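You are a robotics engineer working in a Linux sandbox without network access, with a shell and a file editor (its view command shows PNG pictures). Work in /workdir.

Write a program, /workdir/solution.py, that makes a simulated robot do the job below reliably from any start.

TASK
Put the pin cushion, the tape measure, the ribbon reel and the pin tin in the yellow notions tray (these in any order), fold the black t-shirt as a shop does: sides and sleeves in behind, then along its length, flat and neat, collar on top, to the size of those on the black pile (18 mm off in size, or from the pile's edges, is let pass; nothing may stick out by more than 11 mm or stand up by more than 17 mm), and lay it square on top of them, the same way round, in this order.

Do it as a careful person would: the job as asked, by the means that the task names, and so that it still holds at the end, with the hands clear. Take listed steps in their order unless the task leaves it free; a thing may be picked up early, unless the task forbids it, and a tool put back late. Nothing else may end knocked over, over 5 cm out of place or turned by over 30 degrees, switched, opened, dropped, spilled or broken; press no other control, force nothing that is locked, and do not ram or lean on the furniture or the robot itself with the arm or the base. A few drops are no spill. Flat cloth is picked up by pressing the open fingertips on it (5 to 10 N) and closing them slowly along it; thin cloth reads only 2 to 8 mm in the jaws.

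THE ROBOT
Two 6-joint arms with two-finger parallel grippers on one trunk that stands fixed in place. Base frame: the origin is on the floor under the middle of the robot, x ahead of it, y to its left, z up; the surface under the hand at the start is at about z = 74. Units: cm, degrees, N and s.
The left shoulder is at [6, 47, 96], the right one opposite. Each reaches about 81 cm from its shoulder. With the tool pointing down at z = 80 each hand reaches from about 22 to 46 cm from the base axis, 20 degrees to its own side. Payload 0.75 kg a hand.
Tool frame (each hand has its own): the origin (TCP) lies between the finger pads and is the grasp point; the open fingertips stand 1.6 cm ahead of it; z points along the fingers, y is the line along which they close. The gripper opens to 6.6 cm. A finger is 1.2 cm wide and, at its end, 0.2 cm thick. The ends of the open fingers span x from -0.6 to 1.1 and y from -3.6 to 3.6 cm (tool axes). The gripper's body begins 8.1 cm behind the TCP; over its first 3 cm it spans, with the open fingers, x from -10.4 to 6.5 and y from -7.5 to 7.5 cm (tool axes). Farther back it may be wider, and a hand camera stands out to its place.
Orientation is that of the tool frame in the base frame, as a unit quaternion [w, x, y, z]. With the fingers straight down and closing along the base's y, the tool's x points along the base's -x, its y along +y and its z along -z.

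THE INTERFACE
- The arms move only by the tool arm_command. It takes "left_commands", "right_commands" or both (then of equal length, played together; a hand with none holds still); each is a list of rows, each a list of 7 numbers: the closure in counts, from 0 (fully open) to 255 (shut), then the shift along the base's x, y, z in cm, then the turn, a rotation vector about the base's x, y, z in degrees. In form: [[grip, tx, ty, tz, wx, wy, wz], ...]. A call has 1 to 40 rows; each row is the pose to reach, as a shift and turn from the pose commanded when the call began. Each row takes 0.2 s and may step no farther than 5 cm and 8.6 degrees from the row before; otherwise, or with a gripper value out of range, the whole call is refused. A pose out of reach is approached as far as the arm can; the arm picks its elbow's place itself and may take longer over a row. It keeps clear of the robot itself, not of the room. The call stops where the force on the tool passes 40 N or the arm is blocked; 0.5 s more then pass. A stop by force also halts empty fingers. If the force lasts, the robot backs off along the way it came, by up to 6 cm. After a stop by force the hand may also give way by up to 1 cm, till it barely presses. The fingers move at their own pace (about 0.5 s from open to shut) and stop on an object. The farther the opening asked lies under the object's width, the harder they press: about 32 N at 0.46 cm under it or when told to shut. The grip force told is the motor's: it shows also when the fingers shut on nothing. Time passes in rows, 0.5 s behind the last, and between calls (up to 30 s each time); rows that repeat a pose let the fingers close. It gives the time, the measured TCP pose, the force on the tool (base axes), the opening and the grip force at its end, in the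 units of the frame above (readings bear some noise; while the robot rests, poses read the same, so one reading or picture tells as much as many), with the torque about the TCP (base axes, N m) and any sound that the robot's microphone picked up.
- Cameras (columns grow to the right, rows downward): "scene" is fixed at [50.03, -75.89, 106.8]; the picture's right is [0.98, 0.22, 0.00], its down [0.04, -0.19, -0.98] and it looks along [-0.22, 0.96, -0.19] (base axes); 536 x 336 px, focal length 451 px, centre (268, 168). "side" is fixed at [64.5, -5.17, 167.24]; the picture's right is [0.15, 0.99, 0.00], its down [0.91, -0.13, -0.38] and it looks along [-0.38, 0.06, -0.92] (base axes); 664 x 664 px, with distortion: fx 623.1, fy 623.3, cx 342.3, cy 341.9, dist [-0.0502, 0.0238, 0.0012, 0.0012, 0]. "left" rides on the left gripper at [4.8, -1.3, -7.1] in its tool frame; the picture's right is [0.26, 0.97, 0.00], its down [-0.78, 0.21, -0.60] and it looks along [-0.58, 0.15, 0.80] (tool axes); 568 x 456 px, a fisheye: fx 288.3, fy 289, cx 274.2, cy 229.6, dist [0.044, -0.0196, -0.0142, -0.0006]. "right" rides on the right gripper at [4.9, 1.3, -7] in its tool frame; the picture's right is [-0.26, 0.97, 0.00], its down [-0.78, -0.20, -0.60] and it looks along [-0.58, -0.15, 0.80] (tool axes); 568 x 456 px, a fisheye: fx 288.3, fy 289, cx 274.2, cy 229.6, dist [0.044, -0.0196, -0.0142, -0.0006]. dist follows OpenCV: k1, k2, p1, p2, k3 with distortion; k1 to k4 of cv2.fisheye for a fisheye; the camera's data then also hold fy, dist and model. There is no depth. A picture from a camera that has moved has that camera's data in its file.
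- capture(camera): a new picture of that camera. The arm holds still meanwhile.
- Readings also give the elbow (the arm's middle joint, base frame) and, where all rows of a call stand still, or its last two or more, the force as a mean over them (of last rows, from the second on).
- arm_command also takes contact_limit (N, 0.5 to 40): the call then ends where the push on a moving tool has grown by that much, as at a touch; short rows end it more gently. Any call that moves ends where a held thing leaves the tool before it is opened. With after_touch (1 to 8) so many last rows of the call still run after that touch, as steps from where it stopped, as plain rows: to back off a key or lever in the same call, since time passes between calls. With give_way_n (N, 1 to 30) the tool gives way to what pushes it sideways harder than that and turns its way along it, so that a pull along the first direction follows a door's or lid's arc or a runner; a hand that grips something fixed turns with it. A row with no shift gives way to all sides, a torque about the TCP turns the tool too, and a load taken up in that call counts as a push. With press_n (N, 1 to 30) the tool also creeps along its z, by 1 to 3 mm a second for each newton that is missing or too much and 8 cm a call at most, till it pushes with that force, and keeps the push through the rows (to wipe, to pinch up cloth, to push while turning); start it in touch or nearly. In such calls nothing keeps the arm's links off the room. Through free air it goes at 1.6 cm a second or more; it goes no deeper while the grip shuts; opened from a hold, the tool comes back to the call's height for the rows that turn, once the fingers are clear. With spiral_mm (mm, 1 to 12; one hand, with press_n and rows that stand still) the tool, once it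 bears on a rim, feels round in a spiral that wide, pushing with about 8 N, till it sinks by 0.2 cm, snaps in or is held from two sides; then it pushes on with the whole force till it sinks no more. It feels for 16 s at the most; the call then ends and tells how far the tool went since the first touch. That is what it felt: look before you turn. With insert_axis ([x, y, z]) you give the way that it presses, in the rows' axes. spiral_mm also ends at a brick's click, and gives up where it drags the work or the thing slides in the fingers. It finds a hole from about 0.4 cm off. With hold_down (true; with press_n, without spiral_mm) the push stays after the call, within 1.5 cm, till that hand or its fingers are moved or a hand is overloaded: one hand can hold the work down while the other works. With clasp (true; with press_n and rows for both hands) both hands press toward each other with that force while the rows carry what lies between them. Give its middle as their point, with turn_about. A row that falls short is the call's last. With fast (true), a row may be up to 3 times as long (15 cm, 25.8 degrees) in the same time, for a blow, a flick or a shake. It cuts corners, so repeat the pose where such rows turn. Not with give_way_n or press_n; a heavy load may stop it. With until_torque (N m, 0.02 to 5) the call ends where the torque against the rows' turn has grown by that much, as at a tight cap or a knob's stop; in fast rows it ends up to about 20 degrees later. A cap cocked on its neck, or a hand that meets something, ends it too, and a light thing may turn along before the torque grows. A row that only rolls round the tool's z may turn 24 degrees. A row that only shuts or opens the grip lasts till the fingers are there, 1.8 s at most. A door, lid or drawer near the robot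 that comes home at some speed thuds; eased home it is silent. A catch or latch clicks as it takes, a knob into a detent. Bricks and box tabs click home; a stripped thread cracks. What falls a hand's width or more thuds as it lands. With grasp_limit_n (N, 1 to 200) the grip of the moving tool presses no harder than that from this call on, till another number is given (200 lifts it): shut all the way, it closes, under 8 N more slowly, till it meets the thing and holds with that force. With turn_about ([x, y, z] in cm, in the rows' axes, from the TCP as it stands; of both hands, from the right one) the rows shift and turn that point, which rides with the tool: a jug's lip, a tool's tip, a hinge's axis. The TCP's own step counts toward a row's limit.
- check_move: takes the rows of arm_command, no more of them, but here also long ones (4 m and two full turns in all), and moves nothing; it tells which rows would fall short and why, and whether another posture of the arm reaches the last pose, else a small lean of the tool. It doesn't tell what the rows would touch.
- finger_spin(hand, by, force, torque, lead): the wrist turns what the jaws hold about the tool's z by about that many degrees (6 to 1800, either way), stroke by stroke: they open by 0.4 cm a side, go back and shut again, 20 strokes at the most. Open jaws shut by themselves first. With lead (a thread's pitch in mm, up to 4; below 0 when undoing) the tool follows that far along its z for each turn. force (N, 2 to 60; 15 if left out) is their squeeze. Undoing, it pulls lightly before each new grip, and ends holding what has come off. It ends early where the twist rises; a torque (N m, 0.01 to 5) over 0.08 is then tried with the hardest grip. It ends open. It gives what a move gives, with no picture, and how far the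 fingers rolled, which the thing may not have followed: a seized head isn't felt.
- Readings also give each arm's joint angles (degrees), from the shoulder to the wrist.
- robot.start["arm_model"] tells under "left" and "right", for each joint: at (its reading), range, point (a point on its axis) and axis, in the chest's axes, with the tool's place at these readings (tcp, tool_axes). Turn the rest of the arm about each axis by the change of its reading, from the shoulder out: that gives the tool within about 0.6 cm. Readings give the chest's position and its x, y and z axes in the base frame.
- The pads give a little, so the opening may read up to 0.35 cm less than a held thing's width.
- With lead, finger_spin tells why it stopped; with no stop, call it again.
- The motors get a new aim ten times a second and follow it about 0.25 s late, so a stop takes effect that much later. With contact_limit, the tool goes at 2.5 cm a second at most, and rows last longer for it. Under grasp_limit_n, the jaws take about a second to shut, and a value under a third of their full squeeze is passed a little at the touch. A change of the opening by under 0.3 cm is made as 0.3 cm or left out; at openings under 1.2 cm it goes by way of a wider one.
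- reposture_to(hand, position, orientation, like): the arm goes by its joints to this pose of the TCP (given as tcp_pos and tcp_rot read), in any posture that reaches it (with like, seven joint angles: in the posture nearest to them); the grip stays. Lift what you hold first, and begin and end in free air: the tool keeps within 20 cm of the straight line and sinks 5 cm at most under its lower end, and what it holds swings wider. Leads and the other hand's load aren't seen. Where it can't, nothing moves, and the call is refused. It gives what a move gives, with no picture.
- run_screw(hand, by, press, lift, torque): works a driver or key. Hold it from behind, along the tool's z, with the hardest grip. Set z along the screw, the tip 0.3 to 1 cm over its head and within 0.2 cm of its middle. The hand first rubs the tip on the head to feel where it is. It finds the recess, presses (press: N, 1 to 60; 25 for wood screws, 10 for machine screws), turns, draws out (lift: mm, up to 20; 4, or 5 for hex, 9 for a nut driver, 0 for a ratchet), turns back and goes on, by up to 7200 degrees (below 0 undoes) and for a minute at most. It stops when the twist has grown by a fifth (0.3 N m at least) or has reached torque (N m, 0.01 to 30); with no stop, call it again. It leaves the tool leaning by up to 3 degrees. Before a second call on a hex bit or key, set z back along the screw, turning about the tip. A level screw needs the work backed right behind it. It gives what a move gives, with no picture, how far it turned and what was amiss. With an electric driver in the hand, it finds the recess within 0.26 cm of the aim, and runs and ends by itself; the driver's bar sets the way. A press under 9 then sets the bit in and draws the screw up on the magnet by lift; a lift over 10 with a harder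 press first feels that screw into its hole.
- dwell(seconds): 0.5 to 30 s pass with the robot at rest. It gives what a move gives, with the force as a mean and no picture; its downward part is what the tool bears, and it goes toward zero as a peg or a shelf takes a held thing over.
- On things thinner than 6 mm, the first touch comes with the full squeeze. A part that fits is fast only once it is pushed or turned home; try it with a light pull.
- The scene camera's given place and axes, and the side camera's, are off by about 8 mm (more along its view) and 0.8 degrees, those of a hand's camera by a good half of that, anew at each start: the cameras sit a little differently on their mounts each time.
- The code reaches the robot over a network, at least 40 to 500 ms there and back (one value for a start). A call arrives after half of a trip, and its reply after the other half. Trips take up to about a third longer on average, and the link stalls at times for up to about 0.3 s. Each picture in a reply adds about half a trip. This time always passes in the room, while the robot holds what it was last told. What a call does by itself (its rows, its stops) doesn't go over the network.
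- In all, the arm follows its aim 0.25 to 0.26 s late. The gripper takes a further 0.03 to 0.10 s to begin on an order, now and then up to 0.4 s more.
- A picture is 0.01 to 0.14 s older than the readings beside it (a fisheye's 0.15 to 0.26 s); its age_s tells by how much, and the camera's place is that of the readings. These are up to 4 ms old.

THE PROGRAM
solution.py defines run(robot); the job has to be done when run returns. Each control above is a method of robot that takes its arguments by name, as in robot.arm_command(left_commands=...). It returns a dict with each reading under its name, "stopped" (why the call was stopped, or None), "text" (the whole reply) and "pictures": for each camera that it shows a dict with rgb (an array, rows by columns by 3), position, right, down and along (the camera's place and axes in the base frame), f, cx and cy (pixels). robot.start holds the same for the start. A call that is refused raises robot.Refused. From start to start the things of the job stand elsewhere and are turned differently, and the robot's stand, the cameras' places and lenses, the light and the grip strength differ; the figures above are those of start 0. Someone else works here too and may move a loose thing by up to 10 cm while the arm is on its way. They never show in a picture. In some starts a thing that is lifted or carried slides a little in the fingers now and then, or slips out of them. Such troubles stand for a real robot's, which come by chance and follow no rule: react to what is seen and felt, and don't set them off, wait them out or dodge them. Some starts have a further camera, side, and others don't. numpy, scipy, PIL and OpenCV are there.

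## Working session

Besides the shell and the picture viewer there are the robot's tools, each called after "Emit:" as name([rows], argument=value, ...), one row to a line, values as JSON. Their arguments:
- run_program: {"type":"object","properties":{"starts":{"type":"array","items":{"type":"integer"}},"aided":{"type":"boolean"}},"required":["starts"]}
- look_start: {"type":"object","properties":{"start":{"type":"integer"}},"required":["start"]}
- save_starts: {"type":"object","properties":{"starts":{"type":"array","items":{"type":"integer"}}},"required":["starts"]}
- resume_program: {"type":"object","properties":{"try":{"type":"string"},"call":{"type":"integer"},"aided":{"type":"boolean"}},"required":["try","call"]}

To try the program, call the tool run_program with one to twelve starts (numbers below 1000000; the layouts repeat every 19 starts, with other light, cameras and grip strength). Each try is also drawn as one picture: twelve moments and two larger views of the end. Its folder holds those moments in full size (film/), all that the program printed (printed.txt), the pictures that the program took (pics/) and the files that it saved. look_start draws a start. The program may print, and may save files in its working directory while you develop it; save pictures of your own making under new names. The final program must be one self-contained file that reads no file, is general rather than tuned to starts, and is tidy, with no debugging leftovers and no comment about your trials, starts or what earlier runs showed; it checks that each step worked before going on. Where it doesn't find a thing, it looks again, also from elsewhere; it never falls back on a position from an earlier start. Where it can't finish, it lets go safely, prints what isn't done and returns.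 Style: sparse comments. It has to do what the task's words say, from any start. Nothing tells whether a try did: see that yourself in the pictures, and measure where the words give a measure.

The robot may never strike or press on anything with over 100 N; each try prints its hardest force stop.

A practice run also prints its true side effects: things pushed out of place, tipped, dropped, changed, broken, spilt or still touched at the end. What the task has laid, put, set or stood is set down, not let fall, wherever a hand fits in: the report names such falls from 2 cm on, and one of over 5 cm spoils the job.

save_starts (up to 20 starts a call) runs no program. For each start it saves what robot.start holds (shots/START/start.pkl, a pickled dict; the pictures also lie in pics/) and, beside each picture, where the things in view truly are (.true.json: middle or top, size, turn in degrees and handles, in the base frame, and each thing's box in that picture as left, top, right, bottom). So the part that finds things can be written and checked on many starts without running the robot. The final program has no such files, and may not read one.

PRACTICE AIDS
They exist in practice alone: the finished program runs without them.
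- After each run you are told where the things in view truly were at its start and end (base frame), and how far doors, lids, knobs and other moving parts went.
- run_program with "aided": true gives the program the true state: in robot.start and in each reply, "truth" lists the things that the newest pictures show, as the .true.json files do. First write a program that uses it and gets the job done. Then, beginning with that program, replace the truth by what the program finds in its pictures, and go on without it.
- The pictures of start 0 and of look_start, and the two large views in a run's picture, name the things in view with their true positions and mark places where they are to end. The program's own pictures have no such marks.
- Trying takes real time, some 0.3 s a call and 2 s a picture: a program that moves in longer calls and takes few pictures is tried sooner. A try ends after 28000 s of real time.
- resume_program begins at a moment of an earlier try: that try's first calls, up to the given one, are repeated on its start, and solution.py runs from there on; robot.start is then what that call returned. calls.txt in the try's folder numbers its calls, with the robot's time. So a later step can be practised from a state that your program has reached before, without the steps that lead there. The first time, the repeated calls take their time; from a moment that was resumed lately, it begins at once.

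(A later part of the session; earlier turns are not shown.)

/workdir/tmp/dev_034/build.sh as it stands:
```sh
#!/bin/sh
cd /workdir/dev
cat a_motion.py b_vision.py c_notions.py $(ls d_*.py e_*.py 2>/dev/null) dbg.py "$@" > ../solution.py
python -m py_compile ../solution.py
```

View /workdir/tmp/a.png

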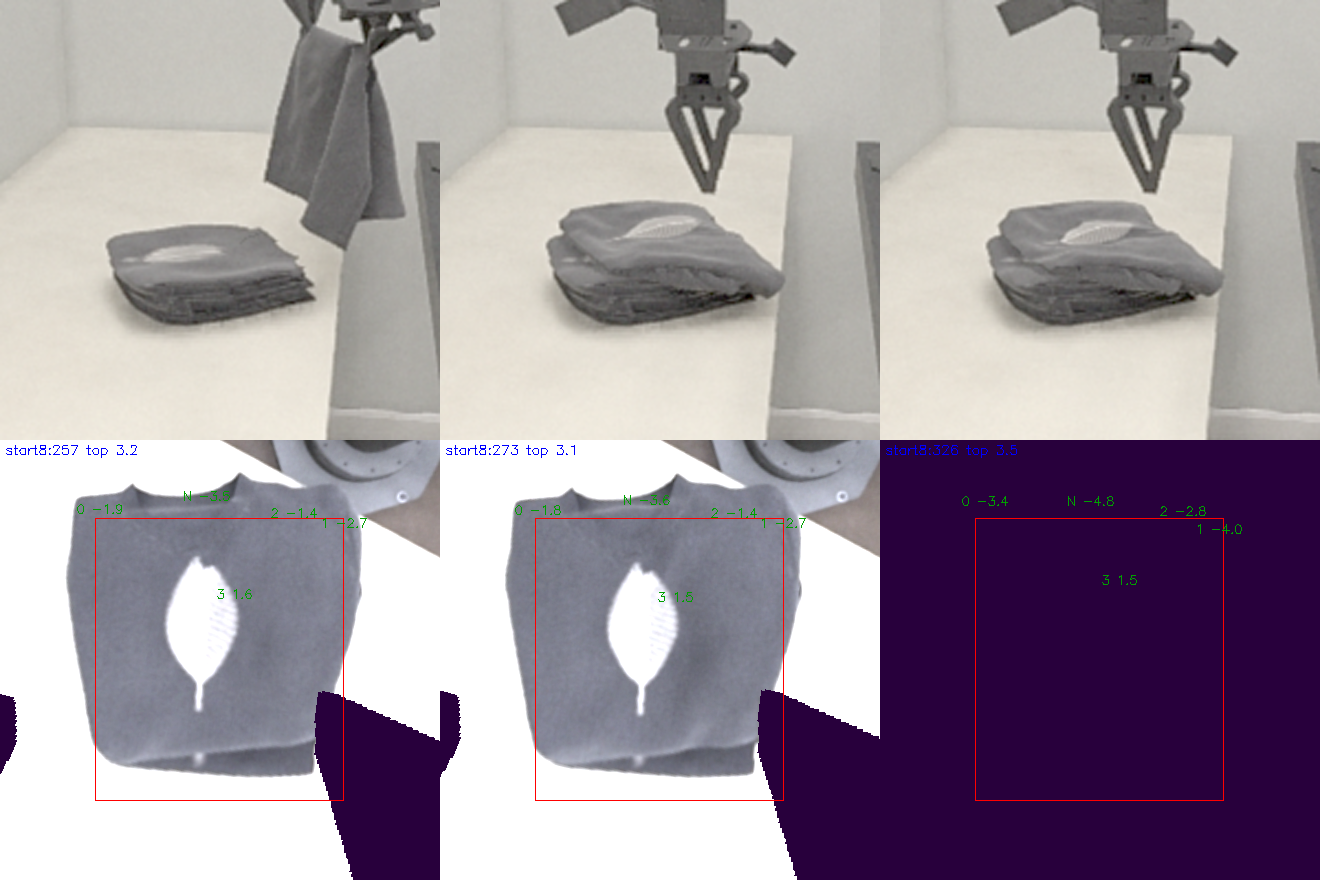

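```bash
cd /workdir; wc -l dev/*.py; cat dev/e_fold.py
```

```text
     2 dev/_resume.py
   282 dev/a_motion.py
   217 dev/b_vision.py
    58 dev/base0.py
   249 dev/c_notions.py
    65 dev/cal.py
    27 dev/cal2.py
    59 dev/cal3.py
    38 dev/cal4.py
    45 dev/cal5.py
    39 dev/cam.py
   184 dev/d_a_pile.py
   162 dev/d_cloth.py
   189 dev/d_spread.py
   100 dev/dbg.py
   241 dev/e_fold.py
    49 dev/exp1.py
    82 dev/exp10.py
    26 dev/exp11.py
    45 dev/exp12.py
    34 dev/exp13.py
    40 dev/exp14.py
    30 dev/exp15.py
    21 dev/exp16.py
    20 dev/exp17.py
     9 dev/exp18.py
    29 dev/exp19.py
    23 dev/exp2.py
    22 dev/exp20.py
    42 dev/exp21.py
    19 dev/exp22.py
    16 dev/exp23.py
    23 dev/exp24.py
    12 dev/exp25.py
    19 dev/exp3.py
    25 dev/exp4.py
    19 dev/exp5.py
    28 dev/exp6.py
    60 dev/exp7.py
    21 dev/exp8.py
    38 dev/exp9.py
    32 dev/f_main.py
    51 dev/lib10.py
   178 dev/old_motion.py
    12 dev/resume.py
    28 dev/tex.py
  3010 total


# ---------------------------------------------------------------- folding

FOLDED = np.array([24.4, 21.5])
PATIENCE = 1000.0


def inward(hand, yaw, tilt=24):
    """Closing along the heading yaw and leaning off the other hand, so that the two fit side by side."""
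    return tool(yaw - 90 * SIDE[hand], tilt)


class Folder(Spreader):

    def pat(self, pats, z=TABLE):
        """pats: {hand: [(xy, rot)]}. Presses the open fingertips down there to set the creases."""
        paths = {h: [] for h in pats}
        for h in pats:
            for xy, rot in pats[h]:
                lean = 0.9 * norm(leaning(h, at(xy, z), rot).apply([0, 0, 1.0])[:2])
                paths[h] += [(at(xy, z + lean + dz), rot, counts(5.0)) for dz in (5.5, 1.5, -0.3, -0.3, 5.5)]
        self.arms.move(paths)

    def outline_frame(self, yaw, size):
        """Frame in the middle of the oblong silhouette, with its length and its width."""
        chart = self.chart
        core = chart.grown(chart.grown(self.mask, -2), 2)
        middle, angle, *_ = chart.box(core)
        pose, size = fit_rectangle(outline(chart, self.mask)[None], (*middle, yaw + wrap(angle - yaw, 90)), np.array(size), 3.0)
        frame = Frame(pose, pose[2])
        ahead = frame.local(chart.xy[self.mask])[:, 0]
        return Frame(frame.place((ahead.max() + ahead.min()) / 2, 0), pose[2]), np.ptp(ahead) + chart.cell, size[1] + chart.cell

    def end_of(self, frame, left, sign):
        """How far ahead (sign 1) or back (sign -1) the silhouette reaches on a line along the frame."""
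        points = frame.local(self.chart.xy[self.mask])
        return sign * (np.max(sign * points[np.abs(points[:, 1] - left) < 0.7, 0], initial=-99) + self.chart.cell / 2)

    def side_of(self, frame, ahead, sign):
        """How far to the left (sign 1) or the right (sign -1) the silhouette reaches, for each step along the frame."""
        points = frame.local(self.chart.xy[self.mask])
        return np.array([np.max(sign * points[np.abs(points[:, 0] - a) < 0.5, 1], initial=0) for a in ahead]) + self.chart.cell / 2

    def flip(self, hand, tip, frame, across, ahead=None, closing=None):
        """Pegs a tip of the silhouette and lays it over in a low arc, as a mirror at across / 2 from the frame's axis would."""
        arms, s = self.arms, SIDE[hand]
        into = self.corner(tip)[1]
        rot = level_tool(hand, tip, (into if closing is None else closing) + 90)
        if not self.pegs({hand: (tip, into, rot)}, 2.0):
            return
        start, yaw = arms.aim[hand][0][:2], yaw_of(rot)
        here = frame.local(start)
        goal = frame.place(here[0] if ahead is None else ahead, s * min(across - s * here[1], s * here[1] - 2))
        turn, lean = np.clip(wrap(2 * (frame.yaw - yaw)), -90, 90), 0 if ahead is None else 15
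        low = 1.3 + np.clip(2 * (distance(hand, goal) - 70.5), 0, 4)
        arc = [(at(start + a * (goal - start), TABLE + 0.27 * norm(goal - start) * (1 - abs(2 * a - 1) ** 1.6) + low * min(1, 4 * a)),
                tool(yaw + a * turn, lean * a, frame.yaw + 90 * s), None) for a in np.linspace(0, 1, 9)[1:]]
        self.bear({hand: arc}, [hand], step=3)
        self.let_go([hand], 2.5)

    def fold_sleeves(self, frame):
        """Returns the frame between the collar's tips, with both sleeves laid over the back."""
        goal = Frame((np.clip(64.5, self.near + 35, self.near + 40.5), 0), 0)
        for _ in range(3):
            if norm(frame.origin - goal.origin) > 2:
                step = Frame((max(goal.origin[0], frame.origin[0] - 7), 0), 0)
                self.shove(frame, step, max(self.near + 4, 32) - step.origin[0], 12)
                self.survey()
                frame = self.fit_shape() or step
        for h, s in SIDE.items():
            for _ in range(3):
                self.flip(h, self.extreme(turned([0.25, s], frame.yaw)), frame, 21.6)
                self.survey()
                side = self.side_of(frame, np.arange(-4, -19, -1), s)
                log("SIDES", side[::2].round(1))
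                if side.max() < 12.3:
                    break
            else:
                raise Slip("a sleeve would not stay folded in")
        return frame

    def fold_sides(self, frame):
        """Slides the hem onto the table and lays its corners over."""
        goal = Frame((max(self.near + 2.5, 28) + LENGTH, 0), 0)
        self.shove(frame, goal, 63.5 - goal.origin[0], 8.5, 0.7)
        self.survey()
        back = self.end_of(goal, 0, -1)
        levels = np.r_[back + np.arange(43, 24, -2), back + 5]
        left, right = self.side_of(goal, levels, 1), self.side_of(goal, levels, -1)
        slope, middle = np.polyfit(levels - back, (left - right) / 2, 1, w=np.r_[np.ones(10), 2.0 * (left[-1] + right[-1] > 28)])
        frame = Frame(goal.place(back, middle), np.degrees(np.arctan(slope)))
        log("HEM", frame.origin, frame.yaw, left[-1], right[-1])
        for h, s in SIDE.items():
            for _ in range(3):
                tip = self.extreme(turned([-0.4, s], frame.yaw))
                log("CORNER", h, frame.local(tip))
                if s * frame.local(tip)[1] > 11.6:
                    self.flip(h, tip, frame, 18.8, 0.9, frame.yaw - 75 * s)
                    self.survey()

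    def fold_lengthwise(self):
        frame, length, width = self.outline_frame(0, (46, 21))
        sides = np.array([self.side_of(frame, np.arange(19, -22, -2), s) for s in (1, -1)])
        lefts = {h: s * (width / 2 - 2.2) for h, s in SIDE.items()}
        hem = {h: self.end_of(frame, lefts[h], -1) for h in HANDS}
        log("STRIP", frame.origin, frame.yaw, length, width, hem, sides[:, ::2].round(1))
        side_shot(self.arms)
        if length < LENGTH - 4 or abs(width - FOLDED[1]) > 2.3 or np.abs(sides - width / 2).max() > 2:
            raise Slip("the sides are not folded in straight")
        if not self.pegs({h: (frame.place(hem[h], lefts[h]), frame.yaw, inward(h, frame.yaw)) for h in HANDS}, 2.0):
            raise Slip("the hem could not be pinched")
        line = Frame(frame.place((24 - frame.origin[0]) / along(frame.yaw)[0], 0), frame.yaw)
        top = length / 2 - np.mean(list(hem.values())) - 10.5
        self.carry(lefts, [(line, 2.5, 5), (line, -1, 20), (line, 0.3 * top, 20), (line, top - 12, 14)], rest=2)
        line, top = self.collar_end(line, top)
        self.carry(lefts, [(line, top - 6, 9), (line, top - 0.7, 4), (line, top + 1.6, 1.8)], step=2)
        self.lay_down(HANDS, line.yaw)

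    def carry(self, lefts, points, step=3.0, **options):
        """Moves both hands side by side through points (frame, ahead, height over the table)."""
        self.bear({h: [(at(f.place(ahead, lefts[h]), TABLE + z), inward(h, f.yaw), None) for f, ahead, z in points]
                   for h in HANDS}, step=step, **options)

    def collar_end(self, line, top):
        """Looks past the held hem: the line through the middle of the shoulders, and how far along it the collar ends."""
        chart = Chart(top - 6, top + 6, -15, 15, 0.2)
        window = Chart(0, 1, 0, 1, 0.2)
        window.xy, window.x = line.origin + turned(chart.xy, line.yaw), chart.x
        black = np.ones(chart.x.shape, bool)
        for h in HANDS:
            colour, seen = self.eyes.picture(h).top(window, TABLE + 0.5)
            black &= dark(colour) | ~seen
        points = chart.xy[chart.blobs(chart.grown(chart.grown(black, -0.2), 0.2), 1)[0]]
        end = points[:, 0].max()
        band = points[np.abs(points[:, 0] - end + 3.8) < 0.6, 1]
        log("COLLAR end", top, end, band.min(), band.max(), line.place(end, (band.min() + band.max()) / 2))
        if abs(end - top) > 5 or not 17 < np.ptp(band) < 24:
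            return line, top
        return Frame(line.place(0, (band.min() + band.max()) / 2), line.yaw), end

    def bundle(self):
        """Frame, length and width of the folded shirt on the table."""
        self.survey()
        frame, length, width = self.outline_frame(0, (24, 21))
        widest = np.abs(frame.local(self.chart.xy[self.mask])[:, 1]).max()
        log("BUNDLE", frame.origin, frame.yaw, length, width, widest)
        side_shot(self.arms)
        if not 22.5 < length < 28.5 or abs(width - FOLDED[1]) > 2.2 or widest > width / 2 + 2:
            raise Slip("the shirt is not folded to size")
        return frame, length, width

    def slide(self, hand, start, goal, base=0.0):
        """Slides and turns the folded shirt from one frame to another under the open fingers."""
        rot = level_tool(hand, start.origin, radial(hand, start.origin))
        spin = Rot.from_euler("z", goal.yaw - start.yaw, degrees=True)
        self.arms.move({hand: [(at(start.origin, TABLE + base + z), rot, OPEN) for z in (8, 3, 1.1)]
                        + [(at(goal.origin, TABLE + base + z), spin * rot, None) for z in (1.0, 3, 8)]}, step=2.5, turn=4)

    def fold(self):
        """Folds the shirt, beginning anew where a step fails, and leaves it at the left."""
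        while self.arms.reply["time_s"] < PATIENCE:
            try:
                log("STEP")
                if frame := self.advance():
                    log("FLAT")
                    self.fold_sides(self.fold_sleeves(frame))
                    self.fold_lengthwise()
                    return self.set_aside()
            except Slip as slip:
                log("SLIP", slip)
                if not any(map(self.holds, HANDS)):
                    self.arms.withdraw()
        raise Trouble("the shirt could not be folded neatly")

    def set_aside(self):
        """Sets the side creases, then slides the folded shirt out of the pile's way."""
        frame, length, width = self.bundle()
        self.pat({h: [(frame.place(a, s * (width / 2 - 1.3)), inward(h, frame.yaw)) for a in (length / 2 - 4.5, length / 2 - 13.5)]
                  for h, s in SIDE.items()})
        self.arms.rest("right")
        self.slide("left", frame, Frame((max(self.near + 16, 45), min(17, self.chart.y.max() - 30)), 0))
        frame = self.bundle()[0]
        self.pile.beside = frame.origin, frame.yaw
        self.arms.rest("left")


# ---------------------------------------------------------------- onto the pile

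class Stacker(Folder):

    def lay_on_pile(self):
        """Hangs the folded shirt from its fold and lays it down collar first, which turns it face up."""
        pile = self.pile
        frame, length, width = self.bundle()
        lefts = {h: s * (width / 2 - 2.6) for h, s in SIDE.items()}
        if not self.pegs({h: (frame.place(self.end_of(frame, lefts[h], -1), lefts[h]), frame.yaw,
                              swing(frame.yaw, 25) * inward(h, frame.yaw)) for h in HANDS}, 2.2, 0.9):
            raise Slip("the fold could not be pinched")
        goal, top = Frame(pile.pose, wrap(pile.pose[2] - 180)), pile.height
        halfway = Frame((frame.origin + goal.place(-17.8, 0)) / 2, (frame.yaw + goal.yaw) / 2)
        pile.beside = None
        self.carry(lefts, [(frame, -length / 2 + 1.5 + 0.6 * z, z) for z in (4, 12, 20)]
                   + [(frame, 2, top + 27), (halfway, 0, top + 27), (goal, -17.8, top + 25.5)], rest=3)
        side_shot(self.arms, "scene")
        self.carry(lefts, [(goal, 3.7, top + 4), (goal, 5.8, top + 2.5), (goal, 7.4, top + 1.8)], step=2.2)
        self.lay_down(HANDS, goal.yaw)
        self.arms.rest("left")
        return goal

    def on_pile(self, goal):
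        """Frame and size of the shirt on the pile, and how far anything sticks out of that oblong."""
        edge, patch, raised = self.pile.sight()
        edge = raised(edge, self.pile.height + 1.1)
        pose, size = fit_rectangle(edge[None], (*goal.origin, goal.yaw), FOLDED, 3.0)
        out = off_square(edge, pose[:2], pose[2], size / 2).max()
        log("ONPILE", goal.local(pose[:2]), pose[2] - goal.yaw, size, out, len(patch) and goal.local(raised(patch, self.pile.height + 2).mean(0)))
        side_shot(self.arms)
        side_shot(self.arms, "scene")
        return Frame(pose, pose[2]), size, out

    def square_up(self, goal):
        """Slides the shirt square on the pile and presses it flat."""
        top = self.pile.height
        for pats in (True, False, False, False):
            frame, size, out = self.on_pile(goal)
            if np.abs(size - FOLDED).max() > 3.5 or norm(frame.origin - goal.origin) > 8:
                raise Slip("the shirt did not land on the pile")
            if norm(frame.origin - goal.origin) > 0.6 or abs(frame.yaw - goal.yaw) > 3:
                self.slide("right", frame, goal, top)
            elif not pats:
                break
            if pats:
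                self.pat({"right": [(goal.place(a, b), tool(goal.yaw)) for a, b in ((10, -5.5), (10, 5.5), (1, 0), (-4, 0))]}, TABLE + top + 0.3)
        return size, out

    def stack(self):
        self.fold()
        self.pile.fetch()
        size, out = self.square_up(self.lay_on_pile())
        self.pile.overhang, self.pile.height = size - self.pile.size, self.pile.height + SLAB
```

```bash
cd /workdir; cat dev/d_cloth.py; cat dev/f_main.py dev/dbg.py dev/exp25.py dev/build.sh
```

```text
# ---------------------------------------------------------------- handling cloth

def level_tool(hand, xy, yaw):
    """The orientation nearest to tool(yaw), either way round, that reaches xy with both fingertips level."""
    outward = radial(hand, xy)
    turn = wrap(yaw - outward, 180)
    for share in (1, 0.8, 0.6, 0.4, 0.2, 0):
        for tilt in range(0, 46 if share == 0 else 40, 3):
            rot = tool(outward + share * turn, tilt)
            if Posture(hand, at(xy, TABLE), rot).lack(1.5) == 0:
                return rot
    return tool(outward, 45)


def yaw_of(rot):
    return heading(rot.apply([-1.0, 0, 1.0]))


def pressing(hand, xy, rot):
    """The height to ask for so that the fingertips bear on the table: the arm is stiffer near its shoulder."""
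    return TABLE - 0.2 + 0.9 * abs(rot.apply([1.0, 0, 0])[2]) + np.clip(0.015 * (55 - distance(hand, xy)), 0, 0.35)


class Slip(Trouble):
    """The cloth got away or does not lie as it should; it can be taken up anew."""


class Frame:
    """A place and a heading on the table; points in it are given as (ahead, left)."""

    def __init__(self, origin, yaw):
        self.origin, self.yaw = np.array(origin[:2], float), yaw

    def place(self, ahead, left):
        return self.origin + turned([ahead, left], self.yaw)

    def local(self, points):
        return turned(points - self.origin, -self.yaw)


class Cloth:
    """Sees the shirt on the table, pinches it up and lets it go."""

    def __init__(self, arms, eyes, pictures, near, left_end):
        self.arms, self.eyes, self.near = arms, eyes, near
        self.takes = self.lays = 0
        self.chart = Chart(near + 0.3, near + 58, -55, min(left_end - 1, 48), 0.3)
        chart = Chart(near + 1, near + 58, -88, 25, 0.4)
        share, count = votes(pictures, chart, TABLE + 1, lambda colour: ~pale(colour) & ~yellow(colour))
        solid = ndimage.binary_fill_holes((share > 0.85) & (count > 1))
        blobs = sorted(chart.blobs(chart.grown(chart.grown(solid, -4), 4), 120)[:2], key=lambda b: chart.y[b].mean())
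        if len(blobs) < 2:
            raise Trouble("the shirt and the pile could not be told apart")
        middle, yaw, length, width = chart.box(blobs[0])
        self.pile = Pile(arms, eyes, near, (*middle, wrap(yaw, 90)))

    def without_pile(self, picture, chart):
        scale = (picture.place[2] - TABLE) / (picture.place[2] - TABLE - self.pile.height)
        corners = np.vstack([self.pile.corners(), picture.place[:2] + scale * (self.pile.corners() - picture.place[:2])])
        cells = cv2.convexHull(np.round((corners - chart.origin)[:, ::-1] / chart.cell).astype(np.int32))
        return ~chart.grown(cv2.fillConvexPoly(np.zeros(chart.x.shape, np.uint8), cells, 1), 1.2)

    def silhouette(self, pictures):
        """Sets the shirt's mask on the chart, and the mask of its print; False if it is not in the pictures."""
        chart = self.chart
        black, bright = np.zeros((2, *chart.x.shape), bool)
        for p in pictures:
            colour, seen = p.top(chart, TABLE + 0.3)
            seen &= self.without_pile(p, chart)
            black |= seen & dark(colour)
            bright |= seen & ~dark(colour)
        blobs = chart.blobs(chart.grown(chart.grown(black & ~bright, -0.4), 0.4), 40)
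        if blobs:
            self.mask, self.pictures, self.seen = blobs[0], pictures, black | bright
            self.print = chart.grown(chart.grown(self.mask & bright, -0.6), 0.6)
        return bool(blobs)

    def survey(self):
        """Looks at the shirt with both hands, from elsewhere if it does not show."""
        x = np.clip(self.near + 7, 33, 39)
        for y, yaw in ((14, -15), (34, 5)):
            if self.silhouette(self.eyes.look({h: ((x, y * s, 112), tool(yaw * s)) for h, s in SIDE.items()})):
                return
        raise Trouble("the shirt is not to be seen")

    def extreme(self, direction):
        edge = outline(self.chart, self.mask)
        return edge[np.argmax(edge @ direction)]

    def corner(self, tip, depth=1.6):
        """The place to pinch a tip of the silhouette, and the heading into the cloth there."""
        around = self.mask & (np.linalg.norm(self.chart.xy - tip, axis=-1) < 4)
        inward = unit(self.chart.xy[around].mean(0) - tip)
        return tip + depth * inward, heading(inward)

    def covered(self, frame, ahead, left):
        """The share of an oblong, given by its ranges in a frame, that the silhouette covers."""
        points = np.stack(np.meshgrid(np.arange(*ahead, 0.5), np.arange(*left, 0.5)), -1)
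        return float(self.chart.sample(self.mask, frame.origin + turned(points, frame.yaw)).mean())

    def holds(self, hand):
        return self.arms.grip[hand] == SHUT and self.arms.width(hand) > 0.04

    def grasp(self, down, shut):
        """Plays the way down and the closing; True if all these hands then hold cloth."""
        self.arms.move(down)
        if not self.arms.move(shut, rest=1, grasp_limit_n=200):
            self.arms.move({h: [(None, None, SHUT)] for h in shut}, rest=2)
        return all(map(self.holds, shut))

    def pinch(self, grasps, base=0.0):
        """grasps: {hand: (xy, yaw)}. Presses the open fingertips on the cloth, base above the table, and shuts them."""
        down, shut = {}, {}
        for h, (xy, yaw) in grasps.items():
            rot = level_tool(h, xy, yaw)
            z = pressing(h, xy, rot) + base
            down[h] = [(at(xy, z + dz), rot, counts(5.6)) for dz in (8, 2.2, 0.8, 0)]
            shut[h] = [(at(xy, z + 0.3 * s), None, counts(5.6 * (1 - s))) for s in (0.2, 0.4, 0.6, 0.8, 1)]
        return self.grasp(down, shut)

    def pegs(self, grasps, depth=1.8, margin=0.8):
        """grasps: {hand: (place on the outline, heading into the cloth, rot)}. Pinches the edge from outside, deeper after a miss."""
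        for more in (0.0, 1.0, 2.0):
            down, shut, opening = {}, {}, depth + margin + more
            for h, (edge, into, rot) in grasps.items():
                if not self.holds(h):
                    closing = rot.apply([0, 1.0, 0])
                    closing *= np.sign(closing[:2] @ along(into))
                    onward, inside = at(unit(closing[:2]), 0), at(along(into), 0)
                    outer = at(edge, pressing(h, edge, rot) - 0.1 * more) - margin * onward
                    outer += (1.3 + more) * (inside - (inside @ onward) * onward)
                    down[h] = [(outer + opening / 2 * closing + dz * UP, rot, counts(opening)) for dz in (4 if more else 7, 2.2, 0.8, 0)]
                    shut[h] = [(outer + 0.75 * s * opening * onward + (1 - s) * opening / 2 * closing, None, counts(opening * (1 - s)))
                               for s in (0.25, 0.5, 0.75, 1)]
            if self.grasp(down, shut):
                return True
        self.let_go(grasps)
        return False

    def bear(self, paths, hands=HANDS, **options):
        """A move with cloth in these hands."""
        if not self.arms.move(paths, **options) or not all(map(self.holds, hands)):
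            raise Slip("the shirt slipped from the fingers")

    def let_go(self, hands, opening=4.0, lift=7.0):
        self.arms.move({h: [(None, None, counts(opening)), (self.arms.aim[h][0] + lift * UP, None, None)] for h in hands})

    def lay_down(self, hands, onward, far=3.5):
        """Opens the fingers and strokes the pinched edge flat in a heading."""
        stroke = at(far * along(onward), 0)
        self.arms.move({h: [(None, None, counts(2.4))] + [(self.arms.aim[h][0] + share * stroke + dz * UP, None, None)
                                                           for share, dz in ((0.7, 0), (1, 2), (1, 7))] for h in hands}, step=2.5)

    def shove(self, start, goal, ahead, half, thickness=0.3):
        """Slides the shirt from one frame to another, under a light press of both hands side by side."""
        z = TABLE + thickness
        self.arms.move({h: [(at(start.place(ahead, half * s), z + dz), tool(-45 * s, 35), counts(2.0)) for dz in (6, 1.3, 0)]
                        for h, s in SIDE.items()})
        self.arms.move({h: [(at(goal.place(ahead, half * s), z + dz), None, None) for dz in (0, 1.5, 6)]
                        for h, s in SIDE.items()}, step=1.8)


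# ---------------------------------------------------------------- the job

def attempt(arms, what, step):
    """Does a step and takes the hands clear; if it fails, says so and returns False."""
    try:
        step()
        return True
    except (Trouble, arms.robot.Refused) as trouble:
        print("Not done: %s (%s)" % (what, trouble))
        return False
    finally:
        arms.withdraw()


def run(robot):
    arms = Arms(robot)
    eyes = Eyes(arms)
    pictures = eyes.calibrate()
    near, left_end = table_edges(pictures)
    notions = Notions(arms, eyes, pictures, near, left_end)
    shirt = Stacker(arms, eyes, pictures, near, left_end)
    keep(arms=arms, eyes=eyes, notions=notions, cloth=shirt, pile=shirt.pile)
    arms.rest("right")
    if attempt(arms, "putting the notions in the tray, and all that follows", notions.clear_away):
        attempt(arms, "folding the shirt and laying it on the pile", shirt.stack)
        attempt(arms, "putting the pile back", shirt.pile.put_back)
    if attempt(arms, "putting the tray back", notions.put_back_tray):
        attempt(arms, "keeping the notions in the tray", lambda: notions.clear_away(aside=False))
    side_shot(arms)
    side_shot(arms, "scene")


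import time as _time, pickle as _pickle
_T0 = _time.time()
_N = [0]
_DATA = []
_TRUTH = {}
_LAST = []
def _fmt(x):
    if isinstance(x, (np.ndarray, float, np.floating)): return np.round(x, 2).tolist()
    if isinstance(x, (tuple, list)): return [_fmt(v) for v in x]
    if isinstance(x, dict): return {k: _fmt(v) for k, v in x.items()}
    return x
def log(*a):
    with open("log.txt", "a") as f:
        print("[%4.0f]" % (_time.time() - _T0), *[_fmt(x) for x in a], file=f)
def _keep(name, *what):
    with open(name, "ab") as f:
        _pickle.dump(what, f)
_play0 = Arms.play
_STATE = {}
def _snapshot():
    out = {}
    for k, o in _STATE.items():
        out[k] = (type(o).__name__, {a: v for a, v in vars(o).items() if a not in ("robot", "arms", "eyes", "clear", "check", "mask", "print", "pictures", "seen", "fold", "notions", "pile")})
        d = out[k][1]
        if "reply" in d: d["reply"] = {a: v for a, v in d["reply"].items() if a not in ("pictures", "truth", "text", "arm_model")}
        if "chart" in d: c = d["chart"]; d["chart"] = (c.x[0, 0], c.x[-1, 0] + c.cell / 2, c.y[0, 0], c.y[0, -1] + c.cell / 2, c.cell)
    try: _pickle.dumps(out)
    except Exception as e: return log("NOSNAP", e)
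    _keep("state.pkl", _N[0], out)
def restore(robot, **classes):
    import base64
    n, state, (e, cl) = _pickle.loads(base64.b64decode(_RESUME))
    _N[0] = n
    _keep("calib.pkl", e, cl)
    for k, (cls, d) in state.items():
        o = _STATE[k] = object.__new__(classes.get(k) or globals()[cls])
        vars(o).update(d)
        if "chart" in d: o.chart = Chart(*d["chart"])
    for k, o in _STATE.items():
        if k != "arms": o.arms = _STATE["arms"]
        if k not in ("arms", "eyes"): o.eyes = _STATE["eyes"]
    _STATE["cloth"].pile = _STATE["pile"]
    vars(_STATE["pile"]).setdefault("overhang", 0.0)
    vars(_STATE["cloth"]).setdefault("lays", 0)
    _STATE["arms"].robot = robot
    vars(_STATE["arms"]).setdefault("unsure", set(HANDS))
    _STATE["eyes"].clear = {h: cv2.imdecode(np.frombuffer(c, np.uint8), 0) for h, c in cl.items()}
    return _STATE
def keep(**k):
    _STATE.update(k)
    log("table", k["cloth"].near, k["notions"].aside, "pile", k["pile"].pose, "tray", k["notions"].tray)
def _play1(self, rows, options):
    before = dict(self.sent)
    ok = _play0(self, rows, options)
    _N[0] += 1
    for h in rows[-1]:
        p, r = self.aim[h]
        log("#%d t=%.1f" % (_N[0], self.reply["time_s"]), h[0], len(rows), "to", np.round(p, 1), "tilt %d" % np.degrees(np.arccos(min(1, -r.as_matrix()[2, 2]))), "err", np.round(self.tip(h) - p, 1),
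            "F", np.round(self.reply[h + "_force"]).astype(int), "w", self.width(h), options or "", self.reply["stopped"] or "", "" if ok else "NOTOK")
    if not ok or "out of reach" in self.reply["text"] or "sound" in self.reply["text"]:
        log("TEXT", [l for l in self.reply["text"].split("\n") if not l.startswith(("left_", "right_", "chest", "time_s", "left j", "right j"))])
    _keep("moves.pkl", _N[0], before, rows, {k: v for k, v in self.reply.items() if k not in ("pictures", "truth")}, dict(self.sent), dict(self.grip))
    _snapshot()
    return ok
Arms.play = _play1
def _shot1(self, hand):
    reply = self.arms.robot.capture(camera=hand)
    _LAST[:] = reply.get("truth", [])
    _N[0] += 1
    for t in reply.get("truth", []):
        _TRUTH[t["name"]] = t
    t = [x for x in reply.get("truth", []) if x["name"] == "black t-shirt"]
    log("#%d pic" % _N[0], hand, t and {k: t[0].get(k) for k in ("own_corners", "neck", "lies_open", "top_z")} or "")
    _keep("shots.pkl", _N[0], hand, {k: v for k, v in reply["pictures"][hand].items() if k != "rgb"}, self.arms.reading(hand), reply.get("truth"))
    return Picture(reply["pictures"][hand], hand, *self.arms.reading(hand))
Eyes.shot = _shot1
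_fit0 = fit_errors
def fit_errors(pictures, clear):
    e, n = _fit0(pictures, clear)
    log("calib", n, e)
    _keep("calib.pkl", e, {h: cv2.imencode(".png", c)[1].tobytes() for h, c in clear.items()})
    return e, n
def side_shot(arms, cam="side"):
    reply = arms.robot.capture(camera=cam)
    _N[0] += 1
    for t in reply.get("truth", []):
        _TRUTH[t["name"]] = t
    t = [x for x in reply.get("truth", []) if x["name"] == "black t-shirt"]
    log("#%d pic" % _N[0], cam, t and {k: t[0].get(k) for k in ("own_corners", "neck", "lies_open", "top_z")} or "")
_measure0, _push0 = Pile.measure, Pile.push
def _measure1(self):
    p = _measure0(self)
    log("PILE", self.pose, self.size, np.r_[getattr(self, 'last', (0, 0))], [t["centre"][:2] + [t["yaw"] + 90] for t in sorted(_LAST, key=lambda t: t.get("centre", [0] * 3)[2]) if "folded" in t["name"]])
    return p
def _push1(self, *a):
    log("PUSH", a[1:], "expect", pushed(self.pose, self.size, *a[1:])[0])
    _push0(self, *a)
Pile.measure, Pile.push = _measure1, _push1


def run(robot):
    S = restore(robot, cloth=Stacker)
    c, arms, notions = S["cloth"], S["arms"], S["notions"]
    c.fold = c.set_aside
    attempt(arms, "shirt", c.stack)
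    attempt(arms, "pile", c.pile.put_back)
    if attempt(arms, "putting the tray back", notions.put_back_tray):
        attempt(arms, "keeping the notions in the tray", lambda: notions.clear_away(aside=False))
    side_shot(arms)
    side_shot(arms, "scene")
#!/bin/sh
cd /workdir/dev
cat a_motion.py b_vision.py c_notions.py $(ls d_*.py e_*.py f_*.py 2>/dev/null) dbg.py "$@" > ../solution.py
python -m py_compile ../solution.py
```

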